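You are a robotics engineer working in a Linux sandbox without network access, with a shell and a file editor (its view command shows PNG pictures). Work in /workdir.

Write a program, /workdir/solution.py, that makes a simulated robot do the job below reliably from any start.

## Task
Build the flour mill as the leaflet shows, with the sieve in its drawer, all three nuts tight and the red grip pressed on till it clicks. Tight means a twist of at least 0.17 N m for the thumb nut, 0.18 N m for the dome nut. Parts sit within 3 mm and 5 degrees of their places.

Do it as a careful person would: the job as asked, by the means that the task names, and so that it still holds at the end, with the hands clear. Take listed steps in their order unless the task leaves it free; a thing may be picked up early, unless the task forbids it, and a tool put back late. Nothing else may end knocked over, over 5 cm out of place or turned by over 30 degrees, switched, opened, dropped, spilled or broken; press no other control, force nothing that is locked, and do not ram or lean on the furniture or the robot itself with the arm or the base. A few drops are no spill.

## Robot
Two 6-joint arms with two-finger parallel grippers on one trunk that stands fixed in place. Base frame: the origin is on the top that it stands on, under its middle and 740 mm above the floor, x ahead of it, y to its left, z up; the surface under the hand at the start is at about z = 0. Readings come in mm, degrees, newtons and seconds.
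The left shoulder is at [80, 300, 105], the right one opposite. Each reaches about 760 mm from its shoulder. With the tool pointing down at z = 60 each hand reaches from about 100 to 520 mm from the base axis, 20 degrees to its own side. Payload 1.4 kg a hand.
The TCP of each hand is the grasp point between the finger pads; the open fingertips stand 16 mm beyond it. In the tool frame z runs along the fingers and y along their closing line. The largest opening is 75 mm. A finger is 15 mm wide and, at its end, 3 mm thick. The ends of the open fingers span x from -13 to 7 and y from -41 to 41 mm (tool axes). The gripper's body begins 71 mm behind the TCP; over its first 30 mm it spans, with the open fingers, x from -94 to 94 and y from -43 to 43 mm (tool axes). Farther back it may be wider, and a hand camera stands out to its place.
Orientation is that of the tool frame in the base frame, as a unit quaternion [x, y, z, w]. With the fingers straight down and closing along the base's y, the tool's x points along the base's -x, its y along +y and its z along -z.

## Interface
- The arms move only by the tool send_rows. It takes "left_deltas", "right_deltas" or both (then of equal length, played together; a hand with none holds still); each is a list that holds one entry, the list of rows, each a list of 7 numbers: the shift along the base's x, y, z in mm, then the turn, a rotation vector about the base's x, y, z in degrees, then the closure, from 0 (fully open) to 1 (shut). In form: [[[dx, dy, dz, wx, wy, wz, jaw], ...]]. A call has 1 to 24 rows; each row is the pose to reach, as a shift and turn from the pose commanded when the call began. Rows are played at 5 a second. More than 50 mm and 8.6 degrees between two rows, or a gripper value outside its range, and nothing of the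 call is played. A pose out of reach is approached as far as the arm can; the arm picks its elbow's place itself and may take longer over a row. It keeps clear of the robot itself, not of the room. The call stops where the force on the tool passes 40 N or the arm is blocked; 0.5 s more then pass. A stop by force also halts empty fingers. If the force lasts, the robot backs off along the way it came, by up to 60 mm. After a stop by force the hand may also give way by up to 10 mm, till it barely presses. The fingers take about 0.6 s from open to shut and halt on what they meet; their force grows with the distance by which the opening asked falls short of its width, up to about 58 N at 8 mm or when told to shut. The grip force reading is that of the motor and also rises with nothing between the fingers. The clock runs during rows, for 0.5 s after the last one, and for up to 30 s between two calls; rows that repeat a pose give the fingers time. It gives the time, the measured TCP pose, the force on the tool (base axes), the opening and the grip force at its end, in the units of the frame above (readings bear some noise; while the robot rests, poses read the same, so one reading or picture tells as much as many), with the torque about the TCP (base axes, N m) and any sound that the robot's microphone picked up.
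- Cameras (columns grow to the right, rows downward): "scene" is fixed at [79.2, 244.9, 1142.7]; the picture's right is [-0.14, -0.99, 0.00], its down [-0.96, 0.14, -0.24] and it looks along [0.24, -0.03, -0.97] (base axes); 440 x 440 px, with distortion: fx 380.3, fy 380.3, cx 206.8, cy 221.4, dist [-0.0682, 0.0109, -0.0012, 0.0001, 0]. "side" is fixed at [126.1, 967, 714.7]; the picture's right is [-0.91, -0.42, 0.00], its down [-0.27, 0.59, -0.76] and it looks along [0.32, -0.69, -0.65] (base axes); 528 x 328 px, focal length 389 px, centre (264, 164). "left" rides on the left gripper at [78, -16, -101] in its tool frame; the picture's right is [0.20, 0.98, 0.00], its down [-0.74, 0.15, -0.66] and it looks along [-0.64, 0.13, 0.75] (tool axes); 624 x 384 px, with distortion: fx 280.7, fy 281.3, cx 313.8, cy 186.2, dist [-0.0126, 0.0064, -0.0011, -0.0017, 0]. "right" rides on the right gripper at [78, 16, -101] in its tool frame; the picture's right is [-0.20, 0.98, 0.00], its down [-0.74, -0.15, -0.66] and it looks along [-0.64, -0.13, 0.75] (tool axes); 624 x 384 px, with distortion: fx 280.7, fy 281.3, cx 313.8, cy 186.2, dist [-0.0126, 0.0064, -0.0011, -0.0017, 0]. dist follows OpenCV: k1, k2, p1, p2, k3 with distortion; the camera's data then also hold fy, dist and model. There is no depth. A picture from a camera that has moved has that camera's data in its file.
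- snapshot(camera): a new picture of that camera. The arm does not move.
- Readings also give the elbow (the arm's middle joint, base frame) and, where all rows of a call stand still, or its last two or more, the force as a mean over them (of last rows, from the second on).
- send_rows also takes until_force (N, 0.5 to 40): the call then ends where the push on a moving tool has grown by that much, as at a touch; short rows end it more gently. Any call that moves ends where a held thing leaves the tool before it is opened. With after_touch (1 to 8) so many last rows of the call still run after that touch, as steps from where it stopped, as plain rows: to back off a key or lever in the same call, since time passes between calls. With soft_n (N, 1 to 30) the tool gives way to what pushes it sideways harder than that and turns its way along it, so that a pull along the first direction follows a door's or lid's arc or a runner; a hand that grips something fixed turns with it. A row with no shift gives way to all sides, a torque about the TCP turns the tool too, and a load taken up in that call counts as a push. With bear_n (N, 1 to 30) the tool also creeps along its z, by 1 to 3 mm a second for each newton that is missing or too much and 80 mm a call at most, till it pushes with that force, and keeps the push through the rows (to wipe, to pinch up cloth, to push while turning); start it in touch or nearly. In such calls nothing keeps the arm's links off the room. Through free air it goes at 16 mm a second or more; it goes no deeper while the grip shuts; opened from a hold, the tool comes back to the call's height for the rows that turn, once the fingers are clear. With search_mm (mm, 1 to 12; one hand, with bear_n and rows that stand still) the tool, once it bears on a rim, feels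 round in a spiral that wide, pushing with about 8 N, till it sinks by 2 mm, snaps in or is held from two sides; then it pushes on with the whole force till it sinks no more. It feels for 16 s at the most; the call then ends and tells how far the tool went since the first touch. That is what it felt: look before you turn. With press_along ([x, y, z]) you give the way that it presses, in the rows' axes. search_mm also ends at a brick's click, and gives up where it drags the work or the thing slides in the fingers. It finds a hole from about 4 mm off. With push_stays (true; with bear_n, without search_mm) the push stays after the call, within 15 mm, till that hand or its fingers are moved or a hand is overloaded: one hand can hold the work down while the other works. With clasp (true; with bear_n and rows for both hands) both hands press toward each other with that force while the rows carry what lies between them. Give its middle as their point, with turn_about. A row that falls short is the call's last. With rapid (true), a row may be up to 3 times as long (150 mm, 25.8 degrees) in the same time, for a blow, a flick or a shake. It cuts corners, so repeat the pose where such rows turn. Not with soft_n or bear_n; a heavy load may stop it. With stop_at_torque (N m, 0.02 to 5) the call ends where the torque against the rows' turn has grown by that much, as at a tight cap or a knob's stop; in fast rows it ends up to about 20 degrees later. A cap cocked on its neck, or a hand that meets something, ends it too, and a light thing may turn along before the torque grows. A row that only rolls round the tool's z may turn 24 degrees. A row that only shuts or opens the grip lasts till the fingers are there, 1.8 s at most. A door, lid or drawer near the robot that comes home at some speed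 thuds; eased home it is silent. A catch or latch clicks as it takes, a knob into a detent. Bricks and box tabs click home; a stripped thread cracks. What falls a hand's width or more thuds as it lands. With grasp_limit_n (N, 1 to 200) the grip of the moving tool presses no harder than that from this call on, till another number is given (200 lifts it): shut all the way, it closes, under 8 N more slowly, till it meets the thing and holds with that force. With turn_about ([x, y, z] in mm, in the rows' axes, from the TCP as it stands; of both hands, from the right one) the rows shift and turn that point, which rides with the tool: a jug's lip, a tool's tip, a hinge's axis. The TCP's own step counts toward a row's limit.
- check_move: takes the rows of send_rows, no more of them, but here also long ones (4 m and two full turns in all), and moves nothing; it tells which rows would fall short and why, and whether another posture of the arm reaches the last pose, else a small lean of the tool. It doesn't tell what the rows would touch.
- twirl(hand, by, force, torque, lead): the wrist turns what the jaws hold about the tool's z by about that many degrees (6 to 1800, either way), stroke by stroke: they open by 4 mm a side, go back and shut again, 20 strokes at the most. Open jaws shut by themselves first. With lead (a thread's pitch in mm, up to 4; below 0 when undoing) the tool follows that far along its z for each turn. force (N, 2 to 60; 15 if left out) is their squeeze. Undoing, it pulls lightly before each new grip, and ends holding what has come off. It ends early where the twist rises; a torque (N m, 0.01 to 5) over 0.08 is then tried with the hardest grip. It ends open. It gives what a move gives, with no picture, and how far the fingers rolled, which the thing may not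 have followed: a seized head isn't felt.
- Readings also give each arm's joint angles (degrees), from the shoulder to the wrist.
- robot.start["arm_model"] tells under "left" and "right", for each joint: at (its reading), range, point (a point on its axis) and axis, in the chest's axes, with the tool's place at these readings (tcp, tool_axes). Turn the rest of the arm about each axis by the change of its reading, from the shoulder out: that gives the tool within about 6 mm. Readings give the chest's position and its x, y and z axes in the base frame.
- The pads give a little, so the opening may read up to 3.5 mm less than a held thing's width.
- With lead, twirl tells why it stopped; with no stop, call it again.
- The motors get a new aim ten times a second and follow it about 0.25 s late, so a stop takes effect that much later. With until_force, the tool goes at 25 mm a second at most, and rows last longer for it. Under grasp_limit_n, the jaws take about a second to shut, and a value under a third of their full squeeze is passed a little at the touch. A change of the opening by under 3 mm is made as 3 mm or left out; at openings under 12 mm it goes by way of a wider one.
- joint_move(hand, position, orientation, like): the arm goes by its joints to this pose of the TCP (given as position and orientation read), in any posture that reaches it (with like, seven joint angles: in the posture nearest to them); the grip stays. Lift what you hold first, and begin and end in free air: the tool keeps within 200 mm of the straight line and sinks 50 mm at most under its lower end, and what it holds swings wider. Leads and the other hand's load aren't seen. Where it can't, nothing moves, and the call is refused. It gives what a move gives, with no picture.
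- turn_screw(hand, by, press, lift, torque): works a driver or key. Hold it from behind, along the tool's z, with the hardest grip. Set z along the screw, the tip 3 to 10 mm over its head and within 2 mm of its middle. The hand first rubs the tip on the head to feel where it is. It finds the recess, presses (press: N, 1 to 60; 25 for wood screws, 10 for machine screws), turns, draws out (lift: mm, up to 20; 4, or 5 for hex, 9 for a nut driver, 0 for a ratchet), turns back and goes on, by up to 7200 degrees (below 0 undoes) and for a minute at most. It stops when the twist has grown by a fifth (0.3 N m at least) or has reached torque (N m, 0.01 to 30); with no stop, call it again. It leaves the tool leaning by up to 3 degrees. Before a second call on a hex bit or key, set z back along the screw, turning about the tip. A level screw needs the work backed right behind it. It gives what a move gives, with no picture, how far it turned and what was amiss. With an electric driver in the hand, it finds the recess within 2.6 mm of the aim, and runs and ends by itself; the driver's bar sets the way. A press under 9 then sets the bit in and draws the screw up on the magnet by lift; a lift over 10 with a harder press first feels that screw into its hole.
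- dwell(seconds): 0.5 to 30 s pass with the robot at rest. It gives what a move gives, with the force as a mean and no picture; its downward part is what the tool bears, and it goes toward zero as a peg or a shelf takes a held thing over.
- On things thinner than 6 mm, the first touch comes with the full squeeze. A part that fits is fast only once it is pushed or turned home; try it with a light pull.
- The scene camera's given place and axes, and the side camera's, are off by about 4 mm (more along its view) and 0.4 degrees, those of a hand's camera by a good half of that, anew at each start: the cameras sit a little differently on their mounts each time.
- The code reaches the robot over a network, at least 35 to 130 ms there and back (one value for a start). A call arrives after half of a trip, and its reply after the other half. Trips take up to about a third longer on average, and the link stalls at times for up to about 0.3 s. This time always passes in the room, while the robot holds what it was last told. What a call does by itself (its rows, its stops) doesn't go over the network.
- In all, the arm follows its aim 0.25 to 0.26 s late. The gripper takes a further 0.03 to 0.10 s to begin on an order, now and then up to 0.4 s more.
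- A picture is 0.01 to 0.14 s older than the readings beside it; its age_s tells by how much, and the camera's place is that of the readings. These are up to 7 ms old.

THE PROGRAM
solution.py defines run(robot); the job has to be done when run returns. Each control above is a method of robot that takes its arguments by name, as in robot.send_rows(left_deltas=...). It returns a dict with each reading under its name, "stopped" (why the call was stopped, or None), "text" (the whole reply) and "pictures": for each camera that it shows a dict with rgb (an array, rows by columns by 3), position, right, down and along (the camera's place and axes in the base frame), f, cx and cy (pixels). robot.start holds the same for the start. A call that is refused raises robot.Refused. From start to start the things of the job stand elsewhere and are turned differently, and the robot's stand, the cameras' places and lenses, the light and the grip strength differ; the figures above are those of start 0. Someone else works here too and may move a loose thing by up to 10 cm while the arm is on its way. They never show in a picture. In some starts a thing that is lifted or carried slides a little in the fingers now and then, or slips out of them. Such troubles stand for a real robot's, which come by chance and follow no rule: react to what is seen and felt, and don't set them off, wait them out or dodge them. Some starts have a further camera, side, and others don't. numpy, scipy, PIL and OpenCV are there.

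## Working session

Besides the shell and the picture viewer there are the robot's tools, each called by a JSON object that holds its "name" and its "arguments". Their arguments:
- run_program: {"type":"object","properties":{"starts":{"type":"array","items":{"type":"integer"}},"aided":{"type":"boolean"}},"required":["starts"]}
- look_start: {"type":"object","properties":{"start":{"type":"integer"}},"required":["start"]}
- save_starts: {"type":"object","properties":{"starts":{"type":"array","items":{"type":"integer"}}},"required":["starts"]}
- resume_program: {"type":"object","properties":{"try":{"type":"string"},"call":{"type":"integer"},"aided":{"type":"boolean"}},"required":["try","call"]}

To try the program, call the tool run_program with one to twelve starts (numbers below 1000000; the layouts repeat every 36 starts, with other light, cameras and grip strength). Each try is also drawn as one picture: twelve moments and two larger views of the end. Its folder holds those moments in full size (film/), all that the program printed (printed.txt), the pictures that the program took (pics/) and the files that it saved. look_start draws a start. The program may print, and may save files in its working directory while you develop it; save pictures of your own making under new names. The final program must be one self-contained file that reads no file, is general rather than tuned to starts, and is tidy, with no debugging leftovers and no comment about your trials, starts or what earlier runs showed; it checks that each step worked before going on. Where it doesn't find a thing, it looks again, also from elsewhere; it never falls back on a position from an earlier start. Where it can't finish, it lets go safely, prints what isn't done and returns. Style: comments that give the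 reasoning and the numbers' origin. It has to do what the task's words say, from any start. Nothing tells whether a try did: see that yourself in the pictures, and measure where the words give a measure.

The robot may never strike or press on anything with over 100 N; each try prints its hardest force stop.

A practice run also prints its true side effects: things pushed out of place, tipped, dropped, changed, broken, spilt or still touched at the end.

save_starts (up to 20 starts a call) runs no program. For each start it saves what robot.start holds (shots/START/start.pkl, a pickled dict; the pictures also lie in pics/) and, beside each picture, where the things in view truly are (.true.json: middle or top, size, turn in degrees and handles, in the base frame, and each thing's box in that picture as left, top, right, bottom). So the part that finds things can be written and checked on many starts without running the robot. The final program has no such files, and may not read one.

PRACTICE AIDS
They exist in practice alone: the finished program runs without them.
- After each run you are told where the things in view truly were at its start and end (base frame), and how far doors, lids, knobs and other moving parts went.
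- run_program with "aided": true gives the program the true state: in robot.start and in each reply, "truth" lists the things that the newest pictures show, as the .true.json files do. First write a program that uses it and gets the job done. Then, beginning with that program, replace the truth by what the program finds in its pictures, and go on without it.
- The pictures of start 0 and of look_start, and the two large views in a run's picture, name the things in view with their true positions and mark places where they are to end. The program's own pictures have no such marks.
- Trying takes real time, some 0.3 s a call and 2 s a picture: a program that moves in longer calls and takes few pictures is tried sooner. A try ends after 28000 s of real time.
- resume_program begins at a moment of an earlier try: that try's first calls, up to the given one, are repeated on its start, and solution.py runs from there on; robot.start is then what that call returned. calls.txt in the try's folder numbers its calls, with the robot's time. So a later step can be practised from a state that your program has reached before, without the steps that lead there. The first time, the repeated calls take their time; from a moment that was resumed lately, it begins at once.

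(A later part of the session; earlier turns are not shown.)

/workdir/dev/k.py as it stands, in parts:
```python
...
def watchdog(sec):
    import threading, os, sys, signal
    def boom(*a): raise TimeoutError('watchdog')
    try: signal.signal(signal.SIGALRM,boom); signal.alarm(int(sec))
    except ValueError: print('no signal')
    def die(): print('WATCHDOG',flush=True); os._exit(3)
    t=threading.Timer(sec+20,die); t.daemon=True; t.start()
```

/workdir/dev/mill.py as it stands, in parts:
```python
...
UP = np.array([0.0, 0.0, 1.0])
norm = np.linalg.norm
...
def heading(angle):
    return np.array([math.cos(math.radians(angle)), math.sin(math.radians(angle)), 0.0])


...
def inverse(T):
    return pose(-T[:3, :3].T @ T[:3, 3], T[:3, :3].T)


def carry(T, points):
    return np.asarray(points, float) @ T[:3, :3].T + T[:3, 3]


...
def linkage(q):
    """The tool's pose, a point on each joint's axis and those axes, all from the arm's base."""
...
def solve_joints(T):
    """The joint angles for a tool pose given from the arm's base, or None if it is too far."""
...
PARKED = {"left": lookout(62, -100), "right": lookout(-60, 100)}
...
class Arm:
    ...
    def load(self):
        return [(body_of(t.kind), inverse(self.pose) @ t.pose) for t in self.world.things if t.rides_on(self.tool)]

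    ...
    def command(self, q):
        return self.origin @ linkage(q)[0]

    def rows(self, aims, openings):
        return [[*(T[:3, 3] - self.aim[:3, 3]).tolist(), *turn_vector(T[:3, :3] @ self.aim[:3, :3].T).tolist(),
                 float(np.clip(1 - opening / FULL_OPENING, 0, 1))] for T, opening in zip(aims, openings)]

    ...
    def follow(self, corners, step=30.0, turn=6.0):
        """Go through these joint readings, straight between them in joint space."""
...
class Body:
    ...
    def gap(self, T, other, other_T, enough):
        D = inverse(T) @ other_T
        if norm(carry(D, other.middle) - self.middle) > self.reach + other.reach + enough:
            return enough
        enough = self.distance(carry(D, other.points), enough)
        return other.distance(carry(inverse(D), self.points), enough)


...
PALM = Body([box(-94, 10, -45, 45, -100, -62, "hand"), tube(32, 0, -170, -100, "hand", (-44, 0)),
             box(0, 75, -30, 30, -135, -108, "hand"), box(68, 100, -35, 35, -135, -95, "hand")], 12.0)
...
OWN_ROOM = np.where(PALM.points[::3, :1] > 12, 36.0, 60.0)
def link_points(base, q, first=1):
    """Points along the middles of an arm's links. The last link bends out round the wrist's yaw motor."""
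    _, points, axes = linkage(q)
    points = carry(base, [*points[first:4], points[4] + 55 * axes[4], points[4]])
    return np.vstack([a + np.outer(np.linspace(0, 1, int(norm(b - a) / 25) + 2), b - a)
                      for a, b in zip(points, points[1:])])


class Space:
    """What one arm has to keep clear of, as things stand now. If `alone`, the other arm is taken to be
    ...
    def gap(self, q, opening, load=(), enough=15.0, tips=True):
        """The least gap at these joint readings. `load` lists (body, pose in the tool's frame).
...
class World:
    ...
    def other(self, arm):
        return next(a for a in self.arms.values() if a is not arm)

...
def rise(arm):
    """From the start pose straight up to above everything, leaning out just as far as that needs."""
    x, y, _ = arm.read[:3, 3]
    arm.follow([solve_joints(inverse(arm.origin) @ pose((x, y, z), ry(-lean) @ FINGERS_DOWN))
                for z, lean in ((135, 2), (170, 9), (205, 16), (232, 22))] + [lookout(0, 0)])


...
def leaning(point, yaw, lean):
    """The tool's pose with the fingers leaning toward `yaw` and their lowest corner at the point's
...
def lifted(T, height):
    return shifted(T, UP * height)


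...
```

View /workdir/tmp/m.png

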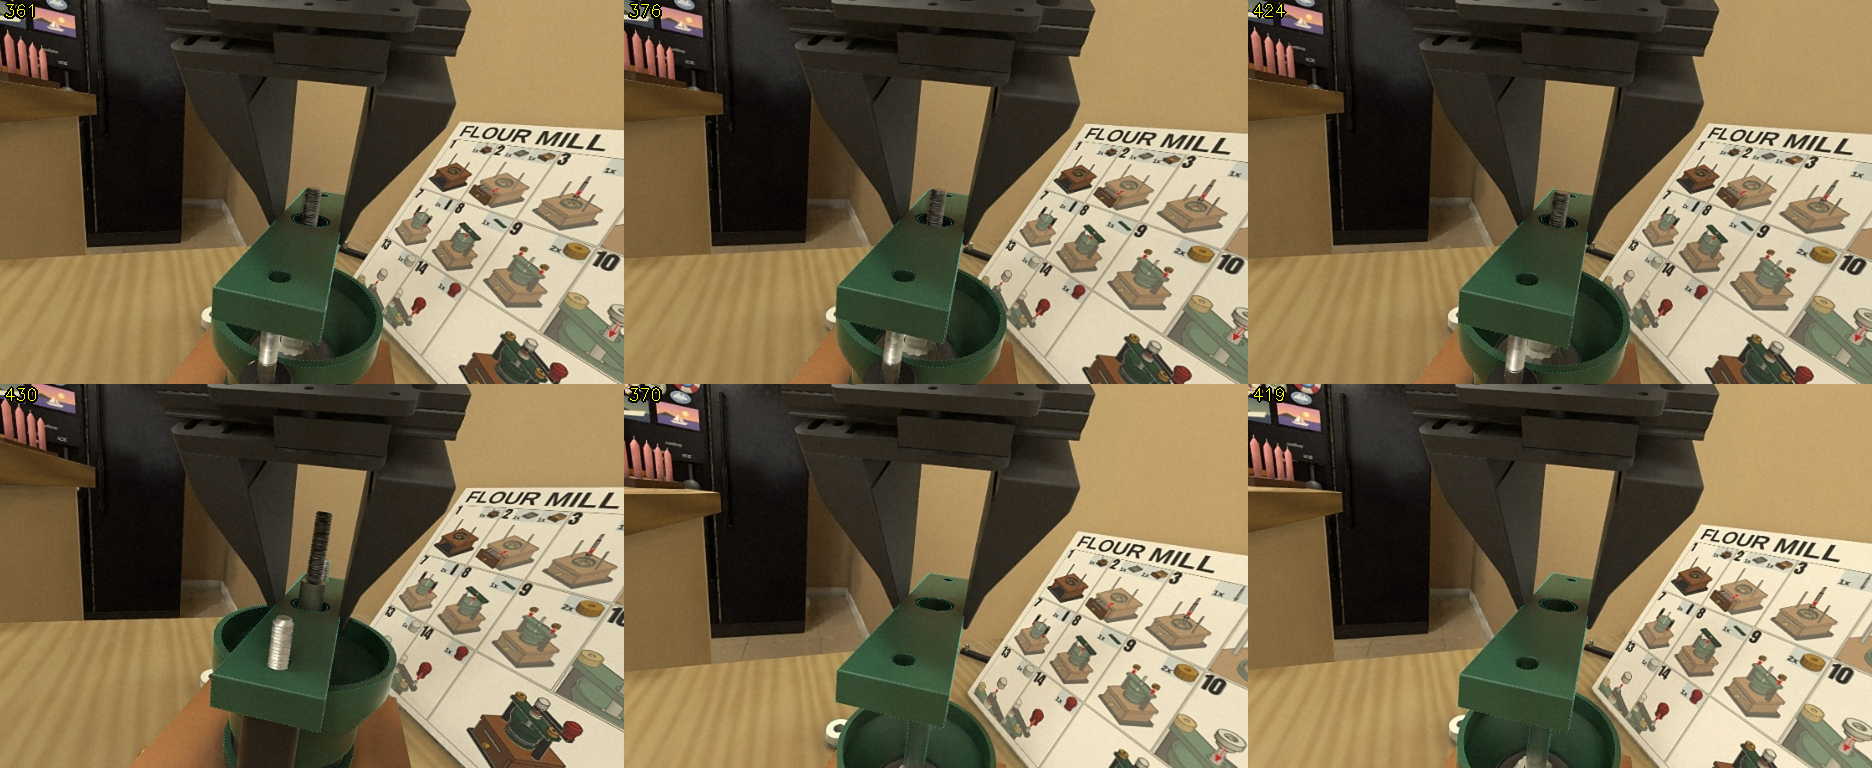

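```bash
cd /workdir; grep -h "TROUBLE" runs/04[7-9]_start*/log.txt runs/05*_start*/log.txt | sort | uniq -c | sort -rn; grep -l "pillar does not go on" runs/*/log.txt; for r in $(grep -l "pillar does not go on" runs/04[7-9]*/log.txt runs/05*/log.txt); do python3 dev/short.py $r | grep -B14 -m1 "pillar does not go on" | cut -c1-150; done | head -60; python3 dev/short.py runs/051_start25/log.txt | awk '/=== 6 /,/=== 7 /' | cut -c1-170 | grep -vE "^[0-9]* [lr][0-9]" | head -30
```

```text
      9   * TROUBLE the left arm was stopped on its way: left hand out of reach, approached as far as the arm can
      9   * TROUBLE the drawer is not where it was
      9   * TROUBLE the crank is not clamped level
      8   * TROUBLE the thumb nut seems to lie where neither hand gets at it
      8   * TROUBLE neither hand gets at the crank
      7   * TROUBLE the sieve is not between the fingers
      6   * TROUBLE neither hand gets at the shaft
      5   * TROUBLE the spacer does not go on
      4   * TROUBLE the pillar does not go on
      4   * TROUBLE the grip does not go on
      4   * TROUBLE the case is not where it was
      4   * TROUBLE the bush has shifted too far in the fingers
      4   * TROUBLE no room for the hand
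      4   * TROUBLE neither hand gets at the thumb nut
      3   * TROUBLE the thumb nut is not where it was
      3   * TROUBLE the sieve has shifted too far in the fingers
      3   * TROUBLE the pillar is not down
      3   * TROUBLE the hopper is not where it was
      3   * TROUBLE the fingers met something over the thumb nut
      3   * TROUBLE the cone is not where it was
      3   * TROUBLE the bridge does not go on
      3   * TROUBLE no clear way
      2   * TROUBLE the spacer is not where it was
      2   * TROUBLE the sieve has slipped out of the fingers
      2   * TROUBLE the hopper has shifted too far in the fingers
      2   * TROUBLE the grip has not clicked
      2   * TROUBLE the fingers missed the crank's pin
      2   * TROUBLE the cone does not stand where it was put
      2   * TROUBLE out of reach
      1   * TROUBLE the thumb nut is not between the fingers
      1   * TROUBLE the thumb nut has slipped out of the fingers
      1   * TROUBLE the thumb nut has shifted too far in the fingers
      1   * TROUBLE the thumb nut has fallen off
      1   * TROUBLE the thumb nut does not get tight
      1   * TROUBLE the sieve is not down
      1   * TROUBLE the shaft is not where it was
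      1   * TROUBLE the shaft has slipped out of the fingers
      1   * TROUBLE the right arm was stopped on its way: right hand out of reach, approached as far as the arm can
      1   * TROUBLE the left arm was stopped on its way: stopped in row 18 (left hand): the arm was blocked (forearm on something outside); the commanded pose is now the measured one
      1   * TROUBLE the grip is not down
      1   * TROUBLE the grip has slipped out of the fingers
      1   * TROUBLE the fingers met something over the ring
      1   * TROUBLE the fingers met something over the grip
      1   * TROUBLE the fingers met something over the dome nut
      1   * TROUBLE the fingers met something over the cone
      1   * TROUBLE the fingers met something over the bridge
      1   * TROUBLE the crank is not where it was
      1   * TROUBLE the cone is not between the fingers
      1   * TROUBLE the cone has slipped out of the fingers
      1   * TROUBLE the case is not between the fingers
runs/044_start0/log.txt
runs/048_start15/log.txt
203 r2 d -0.5,0,-1.2 got -0.5,0.7,-3.2 z243 w16.6c F1,1,1  
204 r2 d 0.3,-0.2,2.1 got 0,-0.5,0 z243 w16.6c F1,0,-2  
205 r2 d 0.5,0.4,2.1 got 0.4,0.3,3 z246 w16.6c F0,0,-1  
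 * aligned [0 -0.1 3.3 0.2 0.6 -0]
206 r11 d 0,0,-14 got -0.5,0.1,-3.4 z242 w16.6c F1,1,2  
 * sank to [1.4 -0.9 -0 -0.8 -0.4 0.1]
207 r5 d 0,0,10 got -0.6,-0.7,6.9 z249 w16.6c F2,0,1  
208 r24 d 2.1,-1.5,-16 r4/3 got 0.8,1.6,-18 z231 w16.6c F3,1,1  
209 r5 d -2.1,1.5,6 r4/2 got 0.2,-1.2,2.8 z234 w16.6c F1,1,1  
 * felt [-0.3 0.2 -8.3 0.3 0.6 -0.3]
210 r4 d 0.2,0,-20 r1/2 got -1.8,-1.6,-8.7 z226 w16.6c F0,0,3  
211 r4 d 2,1.7,-20 r2/1 got -0.7,0,-1.6 z224 w16.6c F0,-5,7  
212 r9 d -3.7,-3.8,36 r4/1 got 0.8,-1.1,7.4 z231 w16.6c F2,2,-1  
213 r5 d 2.3,0.7,24 r3/3 got 1.7,0.6,26 z258 w16.6c F0,0,-1  
 * TROUBLE the pillar does not go on
=== 6 the hopper
 * way hopper 3.7 right 40 [(0.8)]
313 L hopper n223 e.80 f.60 s5 d4.2
315 L hopper n453 e.74 f.22 s1 d0.4
317 L hopper n500 e.65 f.69 s1 d0.2
325 L hopper n513 e.68 f.66 s12 d2.0
327 L hopper n511 e.70 f.69 s1 d1.2
 * TROUBLE the hopper has shifted too far in the fingers
 in fit_part bring | truth:
 * spot hopper right [330 240] 45 0.8 lean 0
330 L hopper n511 e.72 f.76 s13 d0.8
337 L hopper n289 e.72 f.63 s1 d2.3 | crank n163 e.76 f.60 s2 d2.5
 * way hopper 0.8 left 35 [(0.8)]
342 L drawer n109 e.77 f.66 s3 d1.9 | hopper n246 e.83 f.68 s0 d0.6 | crank n209 e.76 f.70 s1 d0.8
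344 L drawer n125 e.86 f.62 s1 d1.1 | hopper n453 e.72 f.61 s2 d0.1
346 L hopper n510 e.64 f.59 s1 d0.4 | crank n225 e.81 f.66 s1 d0.4
349 L hopper n513 e.65 f.58 s16 d2.2
351 L hopper n515 e.72 f.71 s2 d1.5
353 L case n25 e.89 s0 d0.2 | hopper n514 e.72 f.68 s1 d1.0
355 L case n26 e.80 s0 d0.3 | hopper n513 e.73 f.69 s1 d0.7
 * aligned [0.1 0.5 2 0.1 0.9 -0.2]
 * sank to [-0.2 -0.1 -10 0.1 0.7 -0.3]
362 L case n184 e.72 f.70 s1 d0.8 | hopper n488 e.71 f.56 s1 d0.6 | ring n35 e.78 f.31 s4 d0.7
 * aligned [0 0.4 2.3 -0 -0.1 -0.1]
 * sank to [0.4 0.3 -8.2 -0 -0.2 -0]
368 L case n250 e.71 f.63 s1 d0.4 | hopper n486 e.71 f.45 s2 d0.5
 * end [1.2 -0.2 0 -0.2 -0.3 -0.1]
372 L case n199 e.73 f.69 s2 d0.7 | hopper n472 e.71 f.44 s0 d0.6
 * seated True [0.1 0 0.2 0.1 0.1 0]
--- done the hopper t=594 cpu 12 | case at [401.0, 75.0, 85.0] y-169.0 t0; hopper rel(-1,1,94) y-44 t0
```

```bash
cd /workdir; export PYTHONPATH=$PYTHONPATH:/workdir/tmp:/workdir/dev:/workdir/src; ls runs/*/self.pkl; python - <<'E'
import pickle,glob,collections
out=pickle.load(open(glob.glob('/workdir/runs/*/self.pkl')[0],'rb'))
for o in out[:7]: print(round(o[0],1),repr(o[3])[:600])
E
grep -n "check_move" -A3 runs/004_start9/printed.txt | head -20; cat dev/fake.py
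```

```text
runs/045_start32/self.pkl
4.6 "left hand would fall short: row 1 (row 1: the arm would meet the robot's body; short by 27.0 mm and 13.0 degrees; no clear posture reaches the last pose from here; it does with the tool turned by [6.0, 28.0, -8.0] degrees about the base axes)"
-3.6 "left hand would fall short: row 1 (row 1: the arm would meet the robot's body; short by 28.0 mm and 10.0 degrees; no clear posture reaches the last pose from here; it does with the tool turned by [0.0, 29.0, 8.0] degrees about the base axes)"
-10.4 "left hand would fall short: row 1 (row 1: the arm would meet the robot's body; short by 29.0 mm and 7.0 degrees; no clear posture reaches the last pose from here; it does with the tool turned by [-7.0, 13.0, 2.0] degrees about the base axes)"
1.2 'every row is in reach'
19.3 'every row is in reach'
6.8 "left hand would fall short: row 1 (row 1: the arm would meet the robot's body; short by 21.0 mm and 7.0 degrees; no clear posture reaches the last pose from here; it does with the tool turned by [-2.0, 14.0, -4.0] degrees about the base axes)"
15.3 "left hand would fall short: row 1 (row 1: the arm would meet the robot's body; short by 10.0 mm and 3.0 degrees; no clear posture reaches the last pose from here; it does with the tool turned by [-7.0, 13.0, -4.0] degrees about the base axes)"
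"""offline kinematic dry run: a perfect robot, nothing is seen"""
import sys,pickle,time,traceback,glob
sys.path.insert(0,'/workdir/dev')
import mill; from mill import *
np.set_printoptions(precision=1,suppress=True,linewidth=170)
START=pickle.load(open(sorted(glob.glob('/workdir/runs/041_start0/survey.pkl'))[0],'rb'))['start']
def frames():
    f=sys._getframe(); out={}
    while f: out.setdefault(f.f_code.co_name,f.f_locals); f=f.f_back
    return out
class Fake:
    class Refused(Exception): pass
    def __init__(s):
        s.start=START; s.T={h:read_pose(START,h) for h in('left','right')}; s.wd={'left':75.,'right':75.}; s.jaw={'left':0,'right':0}; s.t=0; s.n=0; s.hits={}; s.pics=0
    def send_rows(s,**k):
        h=[x for x in k if x.endswith('_deltas')][0]; rows=np.array(k[h][0]); h=h[:-7]; T0=s.w.arms[h].aim; F=frames(); stopped=None; heard=None; s.n+=1
        assert 1<=len(rows)<=24
        prev=np.zeros(7); m=3 if k.get('rapid') else 1
        for r in rows:
            a=norm(turn_vector(turn_matrix(r[3:6])@turn_matrix(prev[3:6]).T))
            if norm(r[:3]-prev[:3])>50*m or a>8.6*m: raise s.Refused(f'row too long {norm(r[:3]-prev[:3]):.0f} {a:.1f} in '+' '.join(list(F)[2:7]))
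            prev=r
        if 'stop_at_torque' in k and 'screw_down' in F and F['screw_down']['nut'].local[2,3]-F['screw_down']['seat'].z<0.1: stopped='torque'; rows=rows[:1]*[0,0,0,0,0,0,1]
        arm=s.w.arms[h]
        sp=Space(arm) if CHECK else None
        for r in rows:
            s.T[h]=pose(T0[:3,3]+r[:3],turn_matrix(r[3:6])@T0[:3,:3]); q=solve_joints(inverse(arm.origin)@s.T[h])
            if joint_room(q)<0: print('   OUT OF REACH',list(F)[2:7],q)
            if arm.held and q is not None: s.T[h]=arm.command(2*q-arm.laden(q))
            if CHECK and 'go' in F:
                g=sp.gap(q,arm.width,arm.load(),5)
                if g<1: s.hits[' '.join(list(F)[4:8])]=round(g,1)
        j=rows[-1,6]
        if j<1: s.wd[h]=75*(1-j)
        elif s.jaw[h]<1:
            s.wd[h]=F['shut_on']['grasp'].width-1 if 'shut_on' in F else 23.5 if 'twist' in F else 7.2 if 'tighten_dome_nut' in F else 0
        s.jaw[h]=j
        if 'fit_grip' in F and 'force' in F['fit_grip']: heard='snap'
        s.t+=0.2*len(rows)+0.6
        r=dict(stopped=stopped,heard=heard)
        for h in s.T: r.update({h+'_position':s.T[h][:3,3],h+'_orientation':Rotation.from_matrix(s.T[h][:3,:3]).as_quat(),h+'_gripper_width':s.wd[h],h+'_wrist_force':[0,0,0],h+'_ft_torque':[0,0,0]})
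        return r
def look(w,arm,*wanted,extra=2):
    w.robot.pics+=1; w.seen={}
    for t in wanted:   # is it in view at all?
        s=Sight(w.cam[arm.side],arm.eye.pose,t.solids,t.pose,w.hiders(t)) if CHECK else None
        w.seen[t]=True
        if s and len(s.points)<20:
            w.robot.hits['unseen %s in %s'%(t.kind,[n for n in list(frames())[2:] if n not in('look',)][0])]=len(s.points)
    F=frames()
    if 'let_go' in F and F['let_go']['seat'].kind=='crank': pass
    if 'tighten_dome_nut' in F: pass
    return True
World.look=look
mill.search=lambda w,*a,**k:None
def world_for(n):
    R=Fake(); w=World(R); R.w=w; w.cam={h:Picture(START['pictures'][h]) for h in('left','right')}
    for a in w.arms.values():
        R.T[a.side]=a.command(PARKED[a.side]); a.note(R.T[a.side]); a.aim=a.read
    try: d=pickle.load(open(f'/workdir/tmp/cal/found_{n}.pkl','rb')); things,clutter=d['things'],d['clutter']
    except FileNotFoundError:
        things,clutter=pickle.load(open('/workdir/tmp/lay36.pkl','rb'))[n]
        things=list(things)+[('leaflet',upright(528,y)) for y in(-210,215)]
    seen={}
    for k,T in things:
        if k in TALL or k not in SHAPES: continue
        th=w.all(k)[seen.get(k,0)]; seen[k]=seen.get(k,0)+1; th.put(None,T,lying(k,1,1)); show(w,th,True)
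    if not w.the('rack').known:
        s=[T[:3,3] for k,T in things if k=='shaft'][0]; ps=sorted((T[:3,3] for k,T in things if k=='pillar'),key=lambda p:norm(p-s))
        r=w.the('rack'); r.put(None,upright(ps[0][0],ps[0][1],0,bearing(s-ps[1])-90),lying('rack',1,1)); show(w,r,True)
    w.clutter=[(Body([tube(r,0,0,46,'clutter')],10.0),T) for r,T in clutter]
    kit=[carry(t.pose,body_of(t.kind).points)[:,:2] for t in w.things if t.kind!='leaflet' and t.known]; w.field=ConvexHull(np.vstack(kit)).equations; w.table_end[1,3]=max(415,np.vstack(kit)[:,1].max()+20)
    for t in w.things:
        if not t.known and t.kind!='leaflet':
            sp=free_spots(w,t,(),0); t.put(None,sp[len(sp)//2][1],lying(t.kind,1,1)); t.known=True
    return w
CHECK='-c' in sys.argv
if __name__=='__main__':
    V='-v' in sys.argv
    for n in [int(a) for a in sys.argv[1:] if a[0]!='-']:
        notes=[]
        World.note=(lambda s,*a:print('   ',*a)) if V else (lambda s,*a:notes.append(a))
        w=world_for(n); t0=time.process_time(); slow=[]; res='OK'
        for name,step in list(steps(w))[1:]:
            t1=time.process_time()
            if V: print(name)
            th=getattr(step,'keywords',{}).get('thing') or (w.the('grip') if name=='the grip' else None)
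            if '-f' in sys.argv and th and rests(th.kind)!=[0]:
                rg=np.random.default_rng(n*100+len(notes)); ls=[l for l in rests(th.kind) if l]; l=ls[rg.integers(len(ls))]
                sp=Space(w.builder,[th],alone=True)
                for _ in range(500):
                    T=upright(rg.uniform(150,480),rg.uniform(-200,450),0,rg.uniform(0,360))@resting(th.kind,l)
                    if sp.gap_of(body_of(th.kind),T,20)>3: break
                lay(th,T,1,1); k0=len(notes)
                try: insist(w,step); r='ok'
                except Trouble as e: r='FAIL '+str(e)
                print('  ',name,l,T[:2,3],round(bearing(T[:3,1])-90),r,f'cpu {time.process_time()-t1:.0f}',[f'{a[2][0]}{a[-1]}' if a[0]=='spot' else str(a[1]) for a in notes[k0:] if a[0] in('spot','TROUBLE')],[a[3:5] for a in notes[k0:] if a[0]=='way'][-1:],flush=True)
                if r!='ok':
                    for a in w.arms.values(): a.held=None
                    seat=getattr(step,'keywords',{}).get('seat')
                    if seat: th.put(w.the(seat.on),seated(seat,0,seat.thread),np.ones(6))
                continue
            try: insist(w,step)
            except Trouble as e:
                res=f'FAIL {name}: {e} in '+' '.join(f.name for f in traceback.extract_tb(e.__traceback__)[1:]); break
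            if time.process_time()-t1>8: slow.append(f'{name} {time.process_time()-t1:.0f}')
        print(n,res,f'cpu {time.process_time()-t0:.0f} sim {w.robot.t:.0f} calls {w.robot.n} pics {w.robot.pics}','relays',[a[1]+'/'+a[2][0] for a in notes if a[0]=='spot'],'sites',[f'{a[1]}:{a[2]}{a[3]}>{a[5]}{a[6]}' for a in notes if a[0]=='site'][:1],sum(a[0]=='site' for a in notes),'hard',[(a[1],float(a[2]),a[3][0]) for a in notes if a[0]=='way' and (a[2]>9 or a[3]=='right')],slow,w.robot.hits or '',flush=True)
```

```bash
cd /workdir; export PYTHONPATH=$PYTHONPATH:/workdir/tmp:/workdir/dev:/workdir/src OMP_NUM_THREADS=1; cat > dev/x_self2.py <<'E'
from h import *
def parts(arm,other,q):
    T=arm.origin@linkage(q)[0]; links=link_points(arm.origin,q); hand=carry(T,PALM.points)
    return dict(q=q,oq=other.joints.read.copy(),side=arm.side)
def rows_to(arm,qs):
    way=list(np.linspace(arm.joints.read,qs[-1],11)[1:])+qs[-2::-1]
    return arm.rows([arm.command(q) for q in way],[40]*len(way))
def run(robot):
    watchdog(900)
    w=World(robot); rng=np.random.default_rng(1); out=[]
    for a in w.arms.values(): rise(a)
    for a in w.arms.values(): a.follow([PARKED[a.side]])
    L,R=w.builder,w.helper; t0=time.time()
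    for park in (PARKED['right'],np.array([-60,15,60,85,0,100.]),np.array([0,-30,95,85,0,0.])):
        R.follow([park]); n=0
        for k in range(30000):
            if n>=150: break
            r=rng.uniform(76,125); az=rng.uniform(-30,90); p=R.origin[:3,3]*(1,1,0)+heading(az)*r+UP*2
            yaw,lean=rng.uniform(0,360),rng.uniform(-35,45)
            T=leaning(p,yaw,lean); qs=[solve_joints(inverse(L.origin)@lifted(T,h)) for h in (0,15,35,60)]
            if min(map(joint_room,qs))<2: continue
            own=np.vstack([R.origin[:3,3]-np.outer((0,35,70),UP),link_points(R.origin,R.joints.read)[:9]])
            g=min((cdist(carry(lifted(T,h),PALM.points[::3]),own)-OWN_ROOM).min() for h in (0,35))
            if not -15<g<25: continue
            rep=robot.check_move(left_deltas=[rows_to(L,qs)]); n+=1
            out.append(dict(g=g,qs=qs,oq=R.joints.read.copy(),p=p,yaw=yaw,lean=lean,text=rep['text'],keys=list(rep),side='left'))
        print(len(out),time.time()-t0)
    R.follow([PARKED['right']]); n=0
    for k in range(30000):   # near the mast and the left foot, right hand
        if n>=150: break
        p=np.array([rng.uniform(10,150),rng.uniform(-120,240),2])
        if norm(p[:2])<75 or norm(p[:2]-(60,300))<76: continue
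        yaw,lean=rng.uniform(0,360),rng.uniform(-35,45)
        T=leaning(p,yaw,lean); qs=[solve_joints(inverse(R.origin)@lifted(T,h)) for h in (0,15,35,60)]
        if min(map(joint_room,qs))<2: continue
        sp=Space(R); g=min(sp.gap(q,40,(),40,tips=False) for q in qs[:3])
        if not -8<g<25: continue
        rep=robot.check_move(right_deltas=[rows_to(R,qs)]); n+=1
        out.append(dict(g=g,qs=qs,oq=L.joints.read.copy(),p=p,yaw=yaw,lean=lean,text=rep['text'],keys=list(rep),side='right'))
    print(len(out),time.time()-t0,robot.dwell(seconds=0.5)['time'])
    pickle.dump(out,open('self.pkl','wb'))
E
cat > solution.py <<'E'
import sys; sys.path.insert(0,'/workdir/dev')
import x_self2
def run(robot): x_self2.run(robot)
E
python -c "import x_self2"
```

```text
(no output)
```

{"name": "run_program", "arguments": {"starts": [15], "aided": true}}

```text
start 15: the program ran to its end; ended at 70 s after 609 calls; force stops 0; side effects: none; picture: runs/052_start15/film.png
truly, at the start (base frame, mm): mill case middle [338.0, 54.0, 85.0], turned 64.0 degrees; flour drawer middle [260.0, 240.0, 24.0], turned -88.0 degrees; flour sieve middle [460.0, 215.0, 10.0], turned -90.0 degrees; mill shaft middle [475.0, -136.0, 72.0], turned -100.0 degrees; grinding cone middle [164.0, -26.0, 13.0], turned 163.0 degrees; grinding ring middle [243.0, -136.0, 14.0], turned 80.0 degrees; mill hopper middle [477.0, -278.0, 23.0], turned -16.0 degrees; pillar middle [364.0, -117.0, 41.0], turned -100.0 degrees; pillar middle [420.0, -126.0, 41.0], turned -100.0 degrees; bridge bar middle [313.0, 349.0, 5.0], turned -14.0 degrees; bearing bush middle [180.0, 79.0, 9.0], turned -1.0 degrees; copper spacer middle [158.0, 132.0, 5.0], turned 164.0 degrees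; crank middle [473.0, 295.0, 12.0], turned -7.0 degrees; thumb nut middle [165.0, -185.0, 6.0], turned -167.0 degrees; thumb nut middle [141.0, -281.0, 6.0], turned 106.0 degrees; dome nut middle [572.0, -290.0, 12.0], turned 84.0 degrees
truly, at the end (base frame, mm): mill case middle [338.0, 54.0, 85.0], turned 64.0 degrees; flour drawer middle [260.0, 240.0, 24.0], turned -88.0 degrees; flour sieve middle [460.0, 215.0, 10.0], turned -90.0 degrees; mill shaft middle [475.0, -136.0, 72.0], turned -100.0 degrees; grinding cone middle [164.0, -26.0, 13.0], turned 163.0 degrees; grinding ring middle [243.0, -136.0, 14.0], turned 80.0 degrees; mill hopper middle [477.0, -278.0, 23.0], turned -16.0 degrees; pillar middle [364.0, -117.0, 41.0], turned -100.0 degrees; pillar middle [420.0, -126.0, 41.0], turned -100.0 degrees; bridge bar middle [313.0, 349.0, 5.0], turned -14.0 degrees; bearing bush middle [180.0, 79.0, 9.0], turned -1.0 degrees; copper spacer middle [158.0, 132.0, 5.0], turned 164.0 degrees; crank middle [473.0, 295.0, 12.0], turned -7.0 degrees; thumb nut middle [165.0, -185.0, 6.0], turned -167.0 degrees; thumb nut middle [141.0, -281.0, 6.0], turned 106.0 degrees; dome nut middle [572.0, -290.0, 12.0], turned 84.0 degrees
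150 20.182496309280396
300 39.99682354927063
450 60.89172005653381
600 77.82261395454407 70.2
```

```bash
cd /workdir; export PYTHONPATH=$PYTHONPATH:/workdir/tmp:/workdir/dev:/workdir/src OMP_NUM_THREADS=1; cat > tmp/q3.py <<'E'
from ck import *
import re
out=pickle.load(open('/workdir/runs/052_start15/self.pkl','rb'))
print(out[0]['keys'])
for o in out[:5]+out[452:455]: print(round(o['g'],1),o['text'][:330])
for b in range(4):
    S=out[150*b:150*b+150]
    print('block',b)
    for lo in range(-15,25,5):
        s=[o for o in S if lo<=o['g']<lo+5]
        print('  ',lo,len(s),'ok',sum('every row' in o['text'] for o in s),'body',sum("robot's body" in o['text'] for o in s),'arm',sum("other arm" in o['text'] for o in s))
    if b<3:
        for o in sorted((o for o in S if 'every row' in o['text']),key=lambda o:norm(o['p'][:2]-(60,-300)))[:8]: print('     ok r',round(norm(o['p'][:2]-(60,-300))),o['p'][:2],'yaw',round(o['yaw']),'lean',round(o['lean']),'g',round(o['g']))
E
python tmp/q3.py
```

```text
['stopped', 'text', 'every row is in reach', 'truth', 'pictures']
13.2 every row is in reach
3.4 left hand would fall short: row 11, 12, 13 (row 11: the arm would meet the robot's body; short by 23.0 mm and 0.0 degrees; no clear posture reaches the last pose from here)
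-2.1 left hand would fall short: row 11, 12, 13 (row 11: the arm would meet the robot's body; short by 22.0 mm and 0.0 degrees; no clear posture reaches the last pose from here)
-8.0 left hand would fall short: row 10, 11, 12, 13 (row 10: the arm would meet the other arm; short by 84.0 mm and 4.0 degrees; no clear posture reaches the last pose from here)
10.4 left hand would fall short: row 11, 12, 13 (row 11: the arm would meet the robot's body; short by 25.0 mm and 0.0 degrees; no clear posture reaches the last pose from here)
10.6 every row is in reach
10.2 right hand would fall short: row 9, 10, 11, 12, 13 (row 9: the arm would meet the robot's body; short by 30.0 mm and 7.0 degrees; another posture of the arm reaches the last pose)
9.3 every row is in reach
block 0
   -15 24 ok 0 body 6 arm 18
   -10 15 ok 0 body 6 arm 9
   -5 23 ok 3 body 12 arm 8
   0 19 ok 3 body 10 arm 6
   5 24 ok 2 body 17 arm 5
   10 20 ok 3 body 11 arm 6
   15 15 ok 2 body 12 arm 1
   20 10 ok 4 body 6 arm 0
     ok r 93 [ 105.7 -218.9] yaw 24 lean -22 g 1
     ok r 97 [ 153.3 -273.4] yaw 240 lean 43 g 3
     ok r 102 [ 104.4 -207.9] yaw 213 lean 37 g -1
     ok r 104 [ 149.9 -248. ] yaw 227 lean 35 g 9
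     ok r 107 [ 108.  -204.9] yaw 221 lean 38 g 13
     ok r 107 [  98.2 -200.5] yaw 222 lean 45 g 24
     ok r 109 [ 113.6 -205.3] yaw 206 lean 33 g -4
     ok r 111 [ 114.5 -203.4] yaw 28 lean -24 g 22
block 1
   -15 24 ok 0 body 19 arm 5
   -10 23 ok 1 body 16 arm 6
   -5 18 ok 0 body 15 arm 3
   0 24 ok 4 body 15 arm 5
   5 21 ok 2 body 17 arm 2
   10 17 ok 2 body 12 arm 3
   15 16 ok 4 body 12 arm 0
   20 7 ok 2 body 5 arm 0
     ok r 93 [ 104.8 -218.3] yaw 26 lean -22 g 13
     ok r 101 [ 151.5 -257.2] yaw 241 lean 38 g 1
     ok r 107 [ 144.7 -234.3] yaw 227 lean 37 g 16
     ok r 109 [  94.3 -196.3] yaw 214 lean 44 g 16
     ok r 111 [ 157.4 -245.9] yaw 260 lean 37 g 2
     ok r 113 [ 131.9 -212.4] yaw 224 lean 34 g 18
     ok r 114 [ 107.5 -195.9] yaw 233 lean 37 g 23
     ok r 115 [  90.8 -189.4] yaw 226 lean 35 g 9
block 2
   -15 35 ok 0 body 10 arm 25
   -10 27 ok 0 body 10 arm 17
   -5 26 ok 1 body 13 arm 12
   0 23 ok 1 body 9 arm 13
   5 11 ok 0 body 4 arm 7
   10 15 ok 2 body 10 arm 3
   15 9 ok 0 body 7 arm 2
   20 4 ok 2 body 1 arm 1
     ok r 115 [  81.3 -187.3] yaw 234 lean 39 g 11
     ok r 120 [ 155.  -227.2] yaw 241 lean 42 g 23
     ok r 123 [ 109.  -187.6] yaw 227 lean 30 g -1
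     ok r 124 [  81.2 -177.9] yaw 251 lean 35 g 24
     ok r 124 [ 105.6 -184.8] yaw 230 lean 31 g 4
     ok r 124 [ 107.4 -185.3] yaw 29 lean -13 g 14
block 3
   -15 0 ok 0 body 0 arm 0
   -10 21 ok 8 body 13 arm 0
   -5 22 ok 7 body 15 arm 0
   0 26 ok 18 body 8 arm 0
   5 28 ok 21 body 7 arm 0
   10 21 ok 18 body 3 arm 0
   15 15 ok 14 body 1 arm 0
   20 17 ok 17 body 0 arm 0
```

```bash
cd /workdir; wc -l src/*; cat src/p55_clear.py
```

```text
    15 src/p00_head.py
   256 src/p10_geom.py
   128 src/p20_models.py
   179 src/p30_frames.py
   258 src/p40_vision.py
   217 src/p50_arm.py
   154 src/p55_clear.py
   219 src/p60_world.py
   287 src/p62_find.py
   119 src/p64_survey.py
   237 src/p70_handle.py
   193 src/p75_fetch.py
   244 src/p80_fit.py
   111 src/p82_drawer.py
   133 src/p85_screw.py
   128 src/p87_crank.py
   182 src/p90_site.py
    75 src/p95_run.py
  3135 total
# ----------------------------------------------------------------------------
# Keeping clear of things.
# ----------------------------------------------------------------------------


class Body:
    """Solids with points on their edges, for measuring the gap to another body."""

    def __init__(self, solids, gap=6.0):
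        self.solids = [s for s in solids if s.reach > 0 and s.colour]
        self.points = skin(self.solids, gap)
        self.middle = (self.points.min(0) + self.points.max(0)) / 2
        self.reach = norm(self.points - self.middle, axis=1).max()

    def distance(self, points, enough):
        """The least distance of the points from this body, or `enough` if it is more."""
        points = points[np.square(points - self.middle).sum(1) < (self.reach + enough) ** 2]
        for solid in self.solids if len(points) else ():
            near = points[np.square(points - solid.middle).sum(1) < (solid.reach + max(enough, 0)) ** 2]
            if len(near):
                enough = min(enough, solid.distance(near).min())
        return enough

    def gap(self, T, other, other_T, enough):
        D = inverse(T) @ other_T
        if norm(carry(D, other.middle) - self.middle) > self.reach + other.reach + enough:
            return enough
        enough = self.distance(carry(D, other.points), enough)
        return other.distance(carry(inverse(D), self.points), enough)


@functools.lru_cache(maxsize=None)
def body_of(kind):
    return Body(SHAPES[kind])


@functools.lru_cache(maxsize=None)
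def fingers_body(opening):
    return Body([Hull(c, "hand") for side in (-1, 1) for c in finger_corners(side, opening)], 8.0)


# The rails, the motor on the roll axis and the camera on its boom, as the other hand's camera shows them.
PALM = Body([box(-94, 10, -45, 45, -100, -62, "hand"), tube(32, 0, -170, -100, "hand", (-44, 0)),
             box(0, 75, -30, 30, -135, -108, "hand"), box(68, 100, -35, 35, -135, -95, "hand")], 12.0)
LINK_RADIUS = 42.0
# The robot refuses poses with its rails within 60 mm of its own upper arm's axis, or its camera within 36.
OWN_ROOM = np.where(PALM.points[::3, :1] > 12, 36.0, 60.0)


def link_points(base, q, first=1):
    """Points along the middles of an arm's links. The last link bends out round the wrist's yaw motor."""
    _, points, axes = linkage(q)
    points = carry(base, [*points[first:4], points[4] + 55 * axes[4], points[4]])
    return np.vstack([a + np.outer(np.linspace(0, 1, int(norm(b - a) / 25) + 2), b - a)
                      for a, b in zip(points, points[1:])])


class Space:
    """What one arm has to keep clear of, as things stand now. If `alone`, the other arm is taken to be
    parked, and if joint readings are given for it, to stand at those."""

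    def __init__(self, arm, without=(), more=(), alone=False, other_at=None):
        world = arm.world
        self.arm, self.base = arm, arm.base.pose
        self.bodies = [(body_of(t.kind), t.pose) for t in world.things
                       if t.known and t not in without and not any(map(t.rides_on, [arm.tool, *without]))]
        other = world.other(arm)
        q = other.joints.truly(PARKED[other.side] if alone else other.joints.read if other_at is None else other_at)
        T = other.base.pose @ linkage(q)[0]
        self.bodies += [*world.obstacles, *world.clutter, *more, (PALM, T), (fingers_body(round(other.width)), T)]
        self.links = link_points(other.base.pose, q, 0)
        self.middles = np.array([carry(T, body.middle) for body, T in self.bodies])
        self.reaches = np.array([body.reach for body, _ in self.bodies])

    def gap_of(self, body, T, enough):
        near = norm(self.middles - carry(T, body.middle), axis=1) < self.reaches + body.reach + enough
        for i in np.flatnonzero(near):
            enough = body.gap(T, *self.bodies[i], enough)
        return enough

    def gap(self, q, opening, load=(), enough=15.0, tips=True):
        """The least gap at these joint readings. `load` lists (body, pose in the tool's frame).
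        Without `tips` the fingers and the load may be at the table."""
        q = self.arm.joints.truly(q)
        T = self.base @ linkage(q)[0]
        links = link_points(self.base, q)
        for body, at in [(PALM, T), (fingers_body(round(opening)), T)] + [(b, T @ G) for b, G in load]:
            if tips or body is PALM:
                enough = min(enough, carry(at, body.points)[:, 2].min())
            # The palm is allowed 4 mm less, as the big joints' errors act on it by a long lever.
            enough = self.gap_of(body, at, enough + 4) - 4 if body is PALM else self.gap_of(body, at, enough)
        own = np.vstack([self.base[:3, 3] - np.outer((0, 35, 70), UP), links[:9]])
        hand = carry(T, PALM.points[::3])
        enough = min(enough, (cdist(hand, own) - OWN_ROOM).min(), cdist(hand, self.links).min() - LINK_RADIUS - 10,
                     cdist(links, self.links).min() - 2 * LINK_RADIUS - 10)
        near = cdist(self.middles, links).min(1) < self.reaches + LINK_RADIUS + enough
        for i in np.flatnonzero(near):
            body, at = self.bodies[i]
            enough = body.distance(carry(inverse(at), links), enough + LINK_RADIUS) - LINK_RADIUS
        return enough

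    def free_between(self, q0, q1, margin, opening, load):
        """Is the straight way in joint space clear? The wider a gap, the longer the next stride."""
        speed = np.abs(q1 - q0) @ np.radians([560, 560, 420, 260, 210, 150])  # bounds any point's way
        t = 0.0
        while t < 1:
            gap = self.gap(q0 + t * (q1 - q0), opening, load, 60.0)
            if gap < margin:
                return False
            t += max(10.0, 1.5 * (gap - margin)) / max(speed, 1.0)
        return True

    def route(self, goal, random):
        """Joint readings to go through to the goal: straight if it is near, else over the top."""
        arm = self.arm
        opening, load, start = arm.width, arm.load(), arm.joints.read
        gaps = [self.gap(q, opening, load, 16.0) for q in (start, goal)]
        if gaps[1] < 0:
            raise Trouble("no room for the hand")

        def raised(q, height, inward=0.0):
            T = self.base @ linkage(q)[0]
            out = heading(arm.radial(T[:3, 3]))
            T = shifted(T, UP * height - out * inward)
            for lean in (0, 8, 16, 24, 32, 44)[:3 if arm.keeps_level() else 6]:  # leaning out reaches higher
                high = arm.joints_for(turned(T, np.cross(out, UP) * lean, T[:3, 3]))
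                if joint_room(high) > 2:
                    return high
            return None

        @functools.lru_cache(maxsize=None)
        def free(a, b, margin):
            for end, gap in zip((start, goal), gaps):
                if tuple(end) in (a, b):  # a leg can't be any clearer than its ends
                    margin = min(margin, gap - 2)
            return self.free_between(np.array(a), np.array(b), margin, opening, load)

        ends = [(self.base @ linkage(q)[0])[:3, 3] for q in (start, goal)]
        ways = [[raised(q, max(0, level - end[2]), inward) for q, end in zip((start, goal), ends)]
                for inward in (0, 60) for level in (130, 170, 210, 250, 290, 320)]
        if norm(ends[1] - ends[0]) < 120 or min(end[2] for end in ends) > 100:
            ways.insert(0, [])
        for margin in (14.0, 8.0, 4.0, 1.5):
            for t in random.uniform(0.2, 0.8, 50):
                ways.append([raised(start, random.uniform(10, 200), random.uniform(-40, 100)),
                             raised(start + t * (goal - start), random.uniform(40, 260), random.uniform(-40, 160)),
                             raised(goal, random.uniform(10, 200), random.uniform(-40, 100))])
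            for way in ways:
                way = [start] + [q for q in way if q is not None] + [goal]
                legs = [(tuple(a), tuple(b)) for a, b in zip(way, way[1:])]
                if (all(self.gap(q, opening, load, margin + 1) >= margin for q in way[1:-1])
                        and all(free(*leg, margin) for leg in legs[:1] + legs[:0:-1])):
                    return way[1:]
        raise Trouble("no clear way")
```

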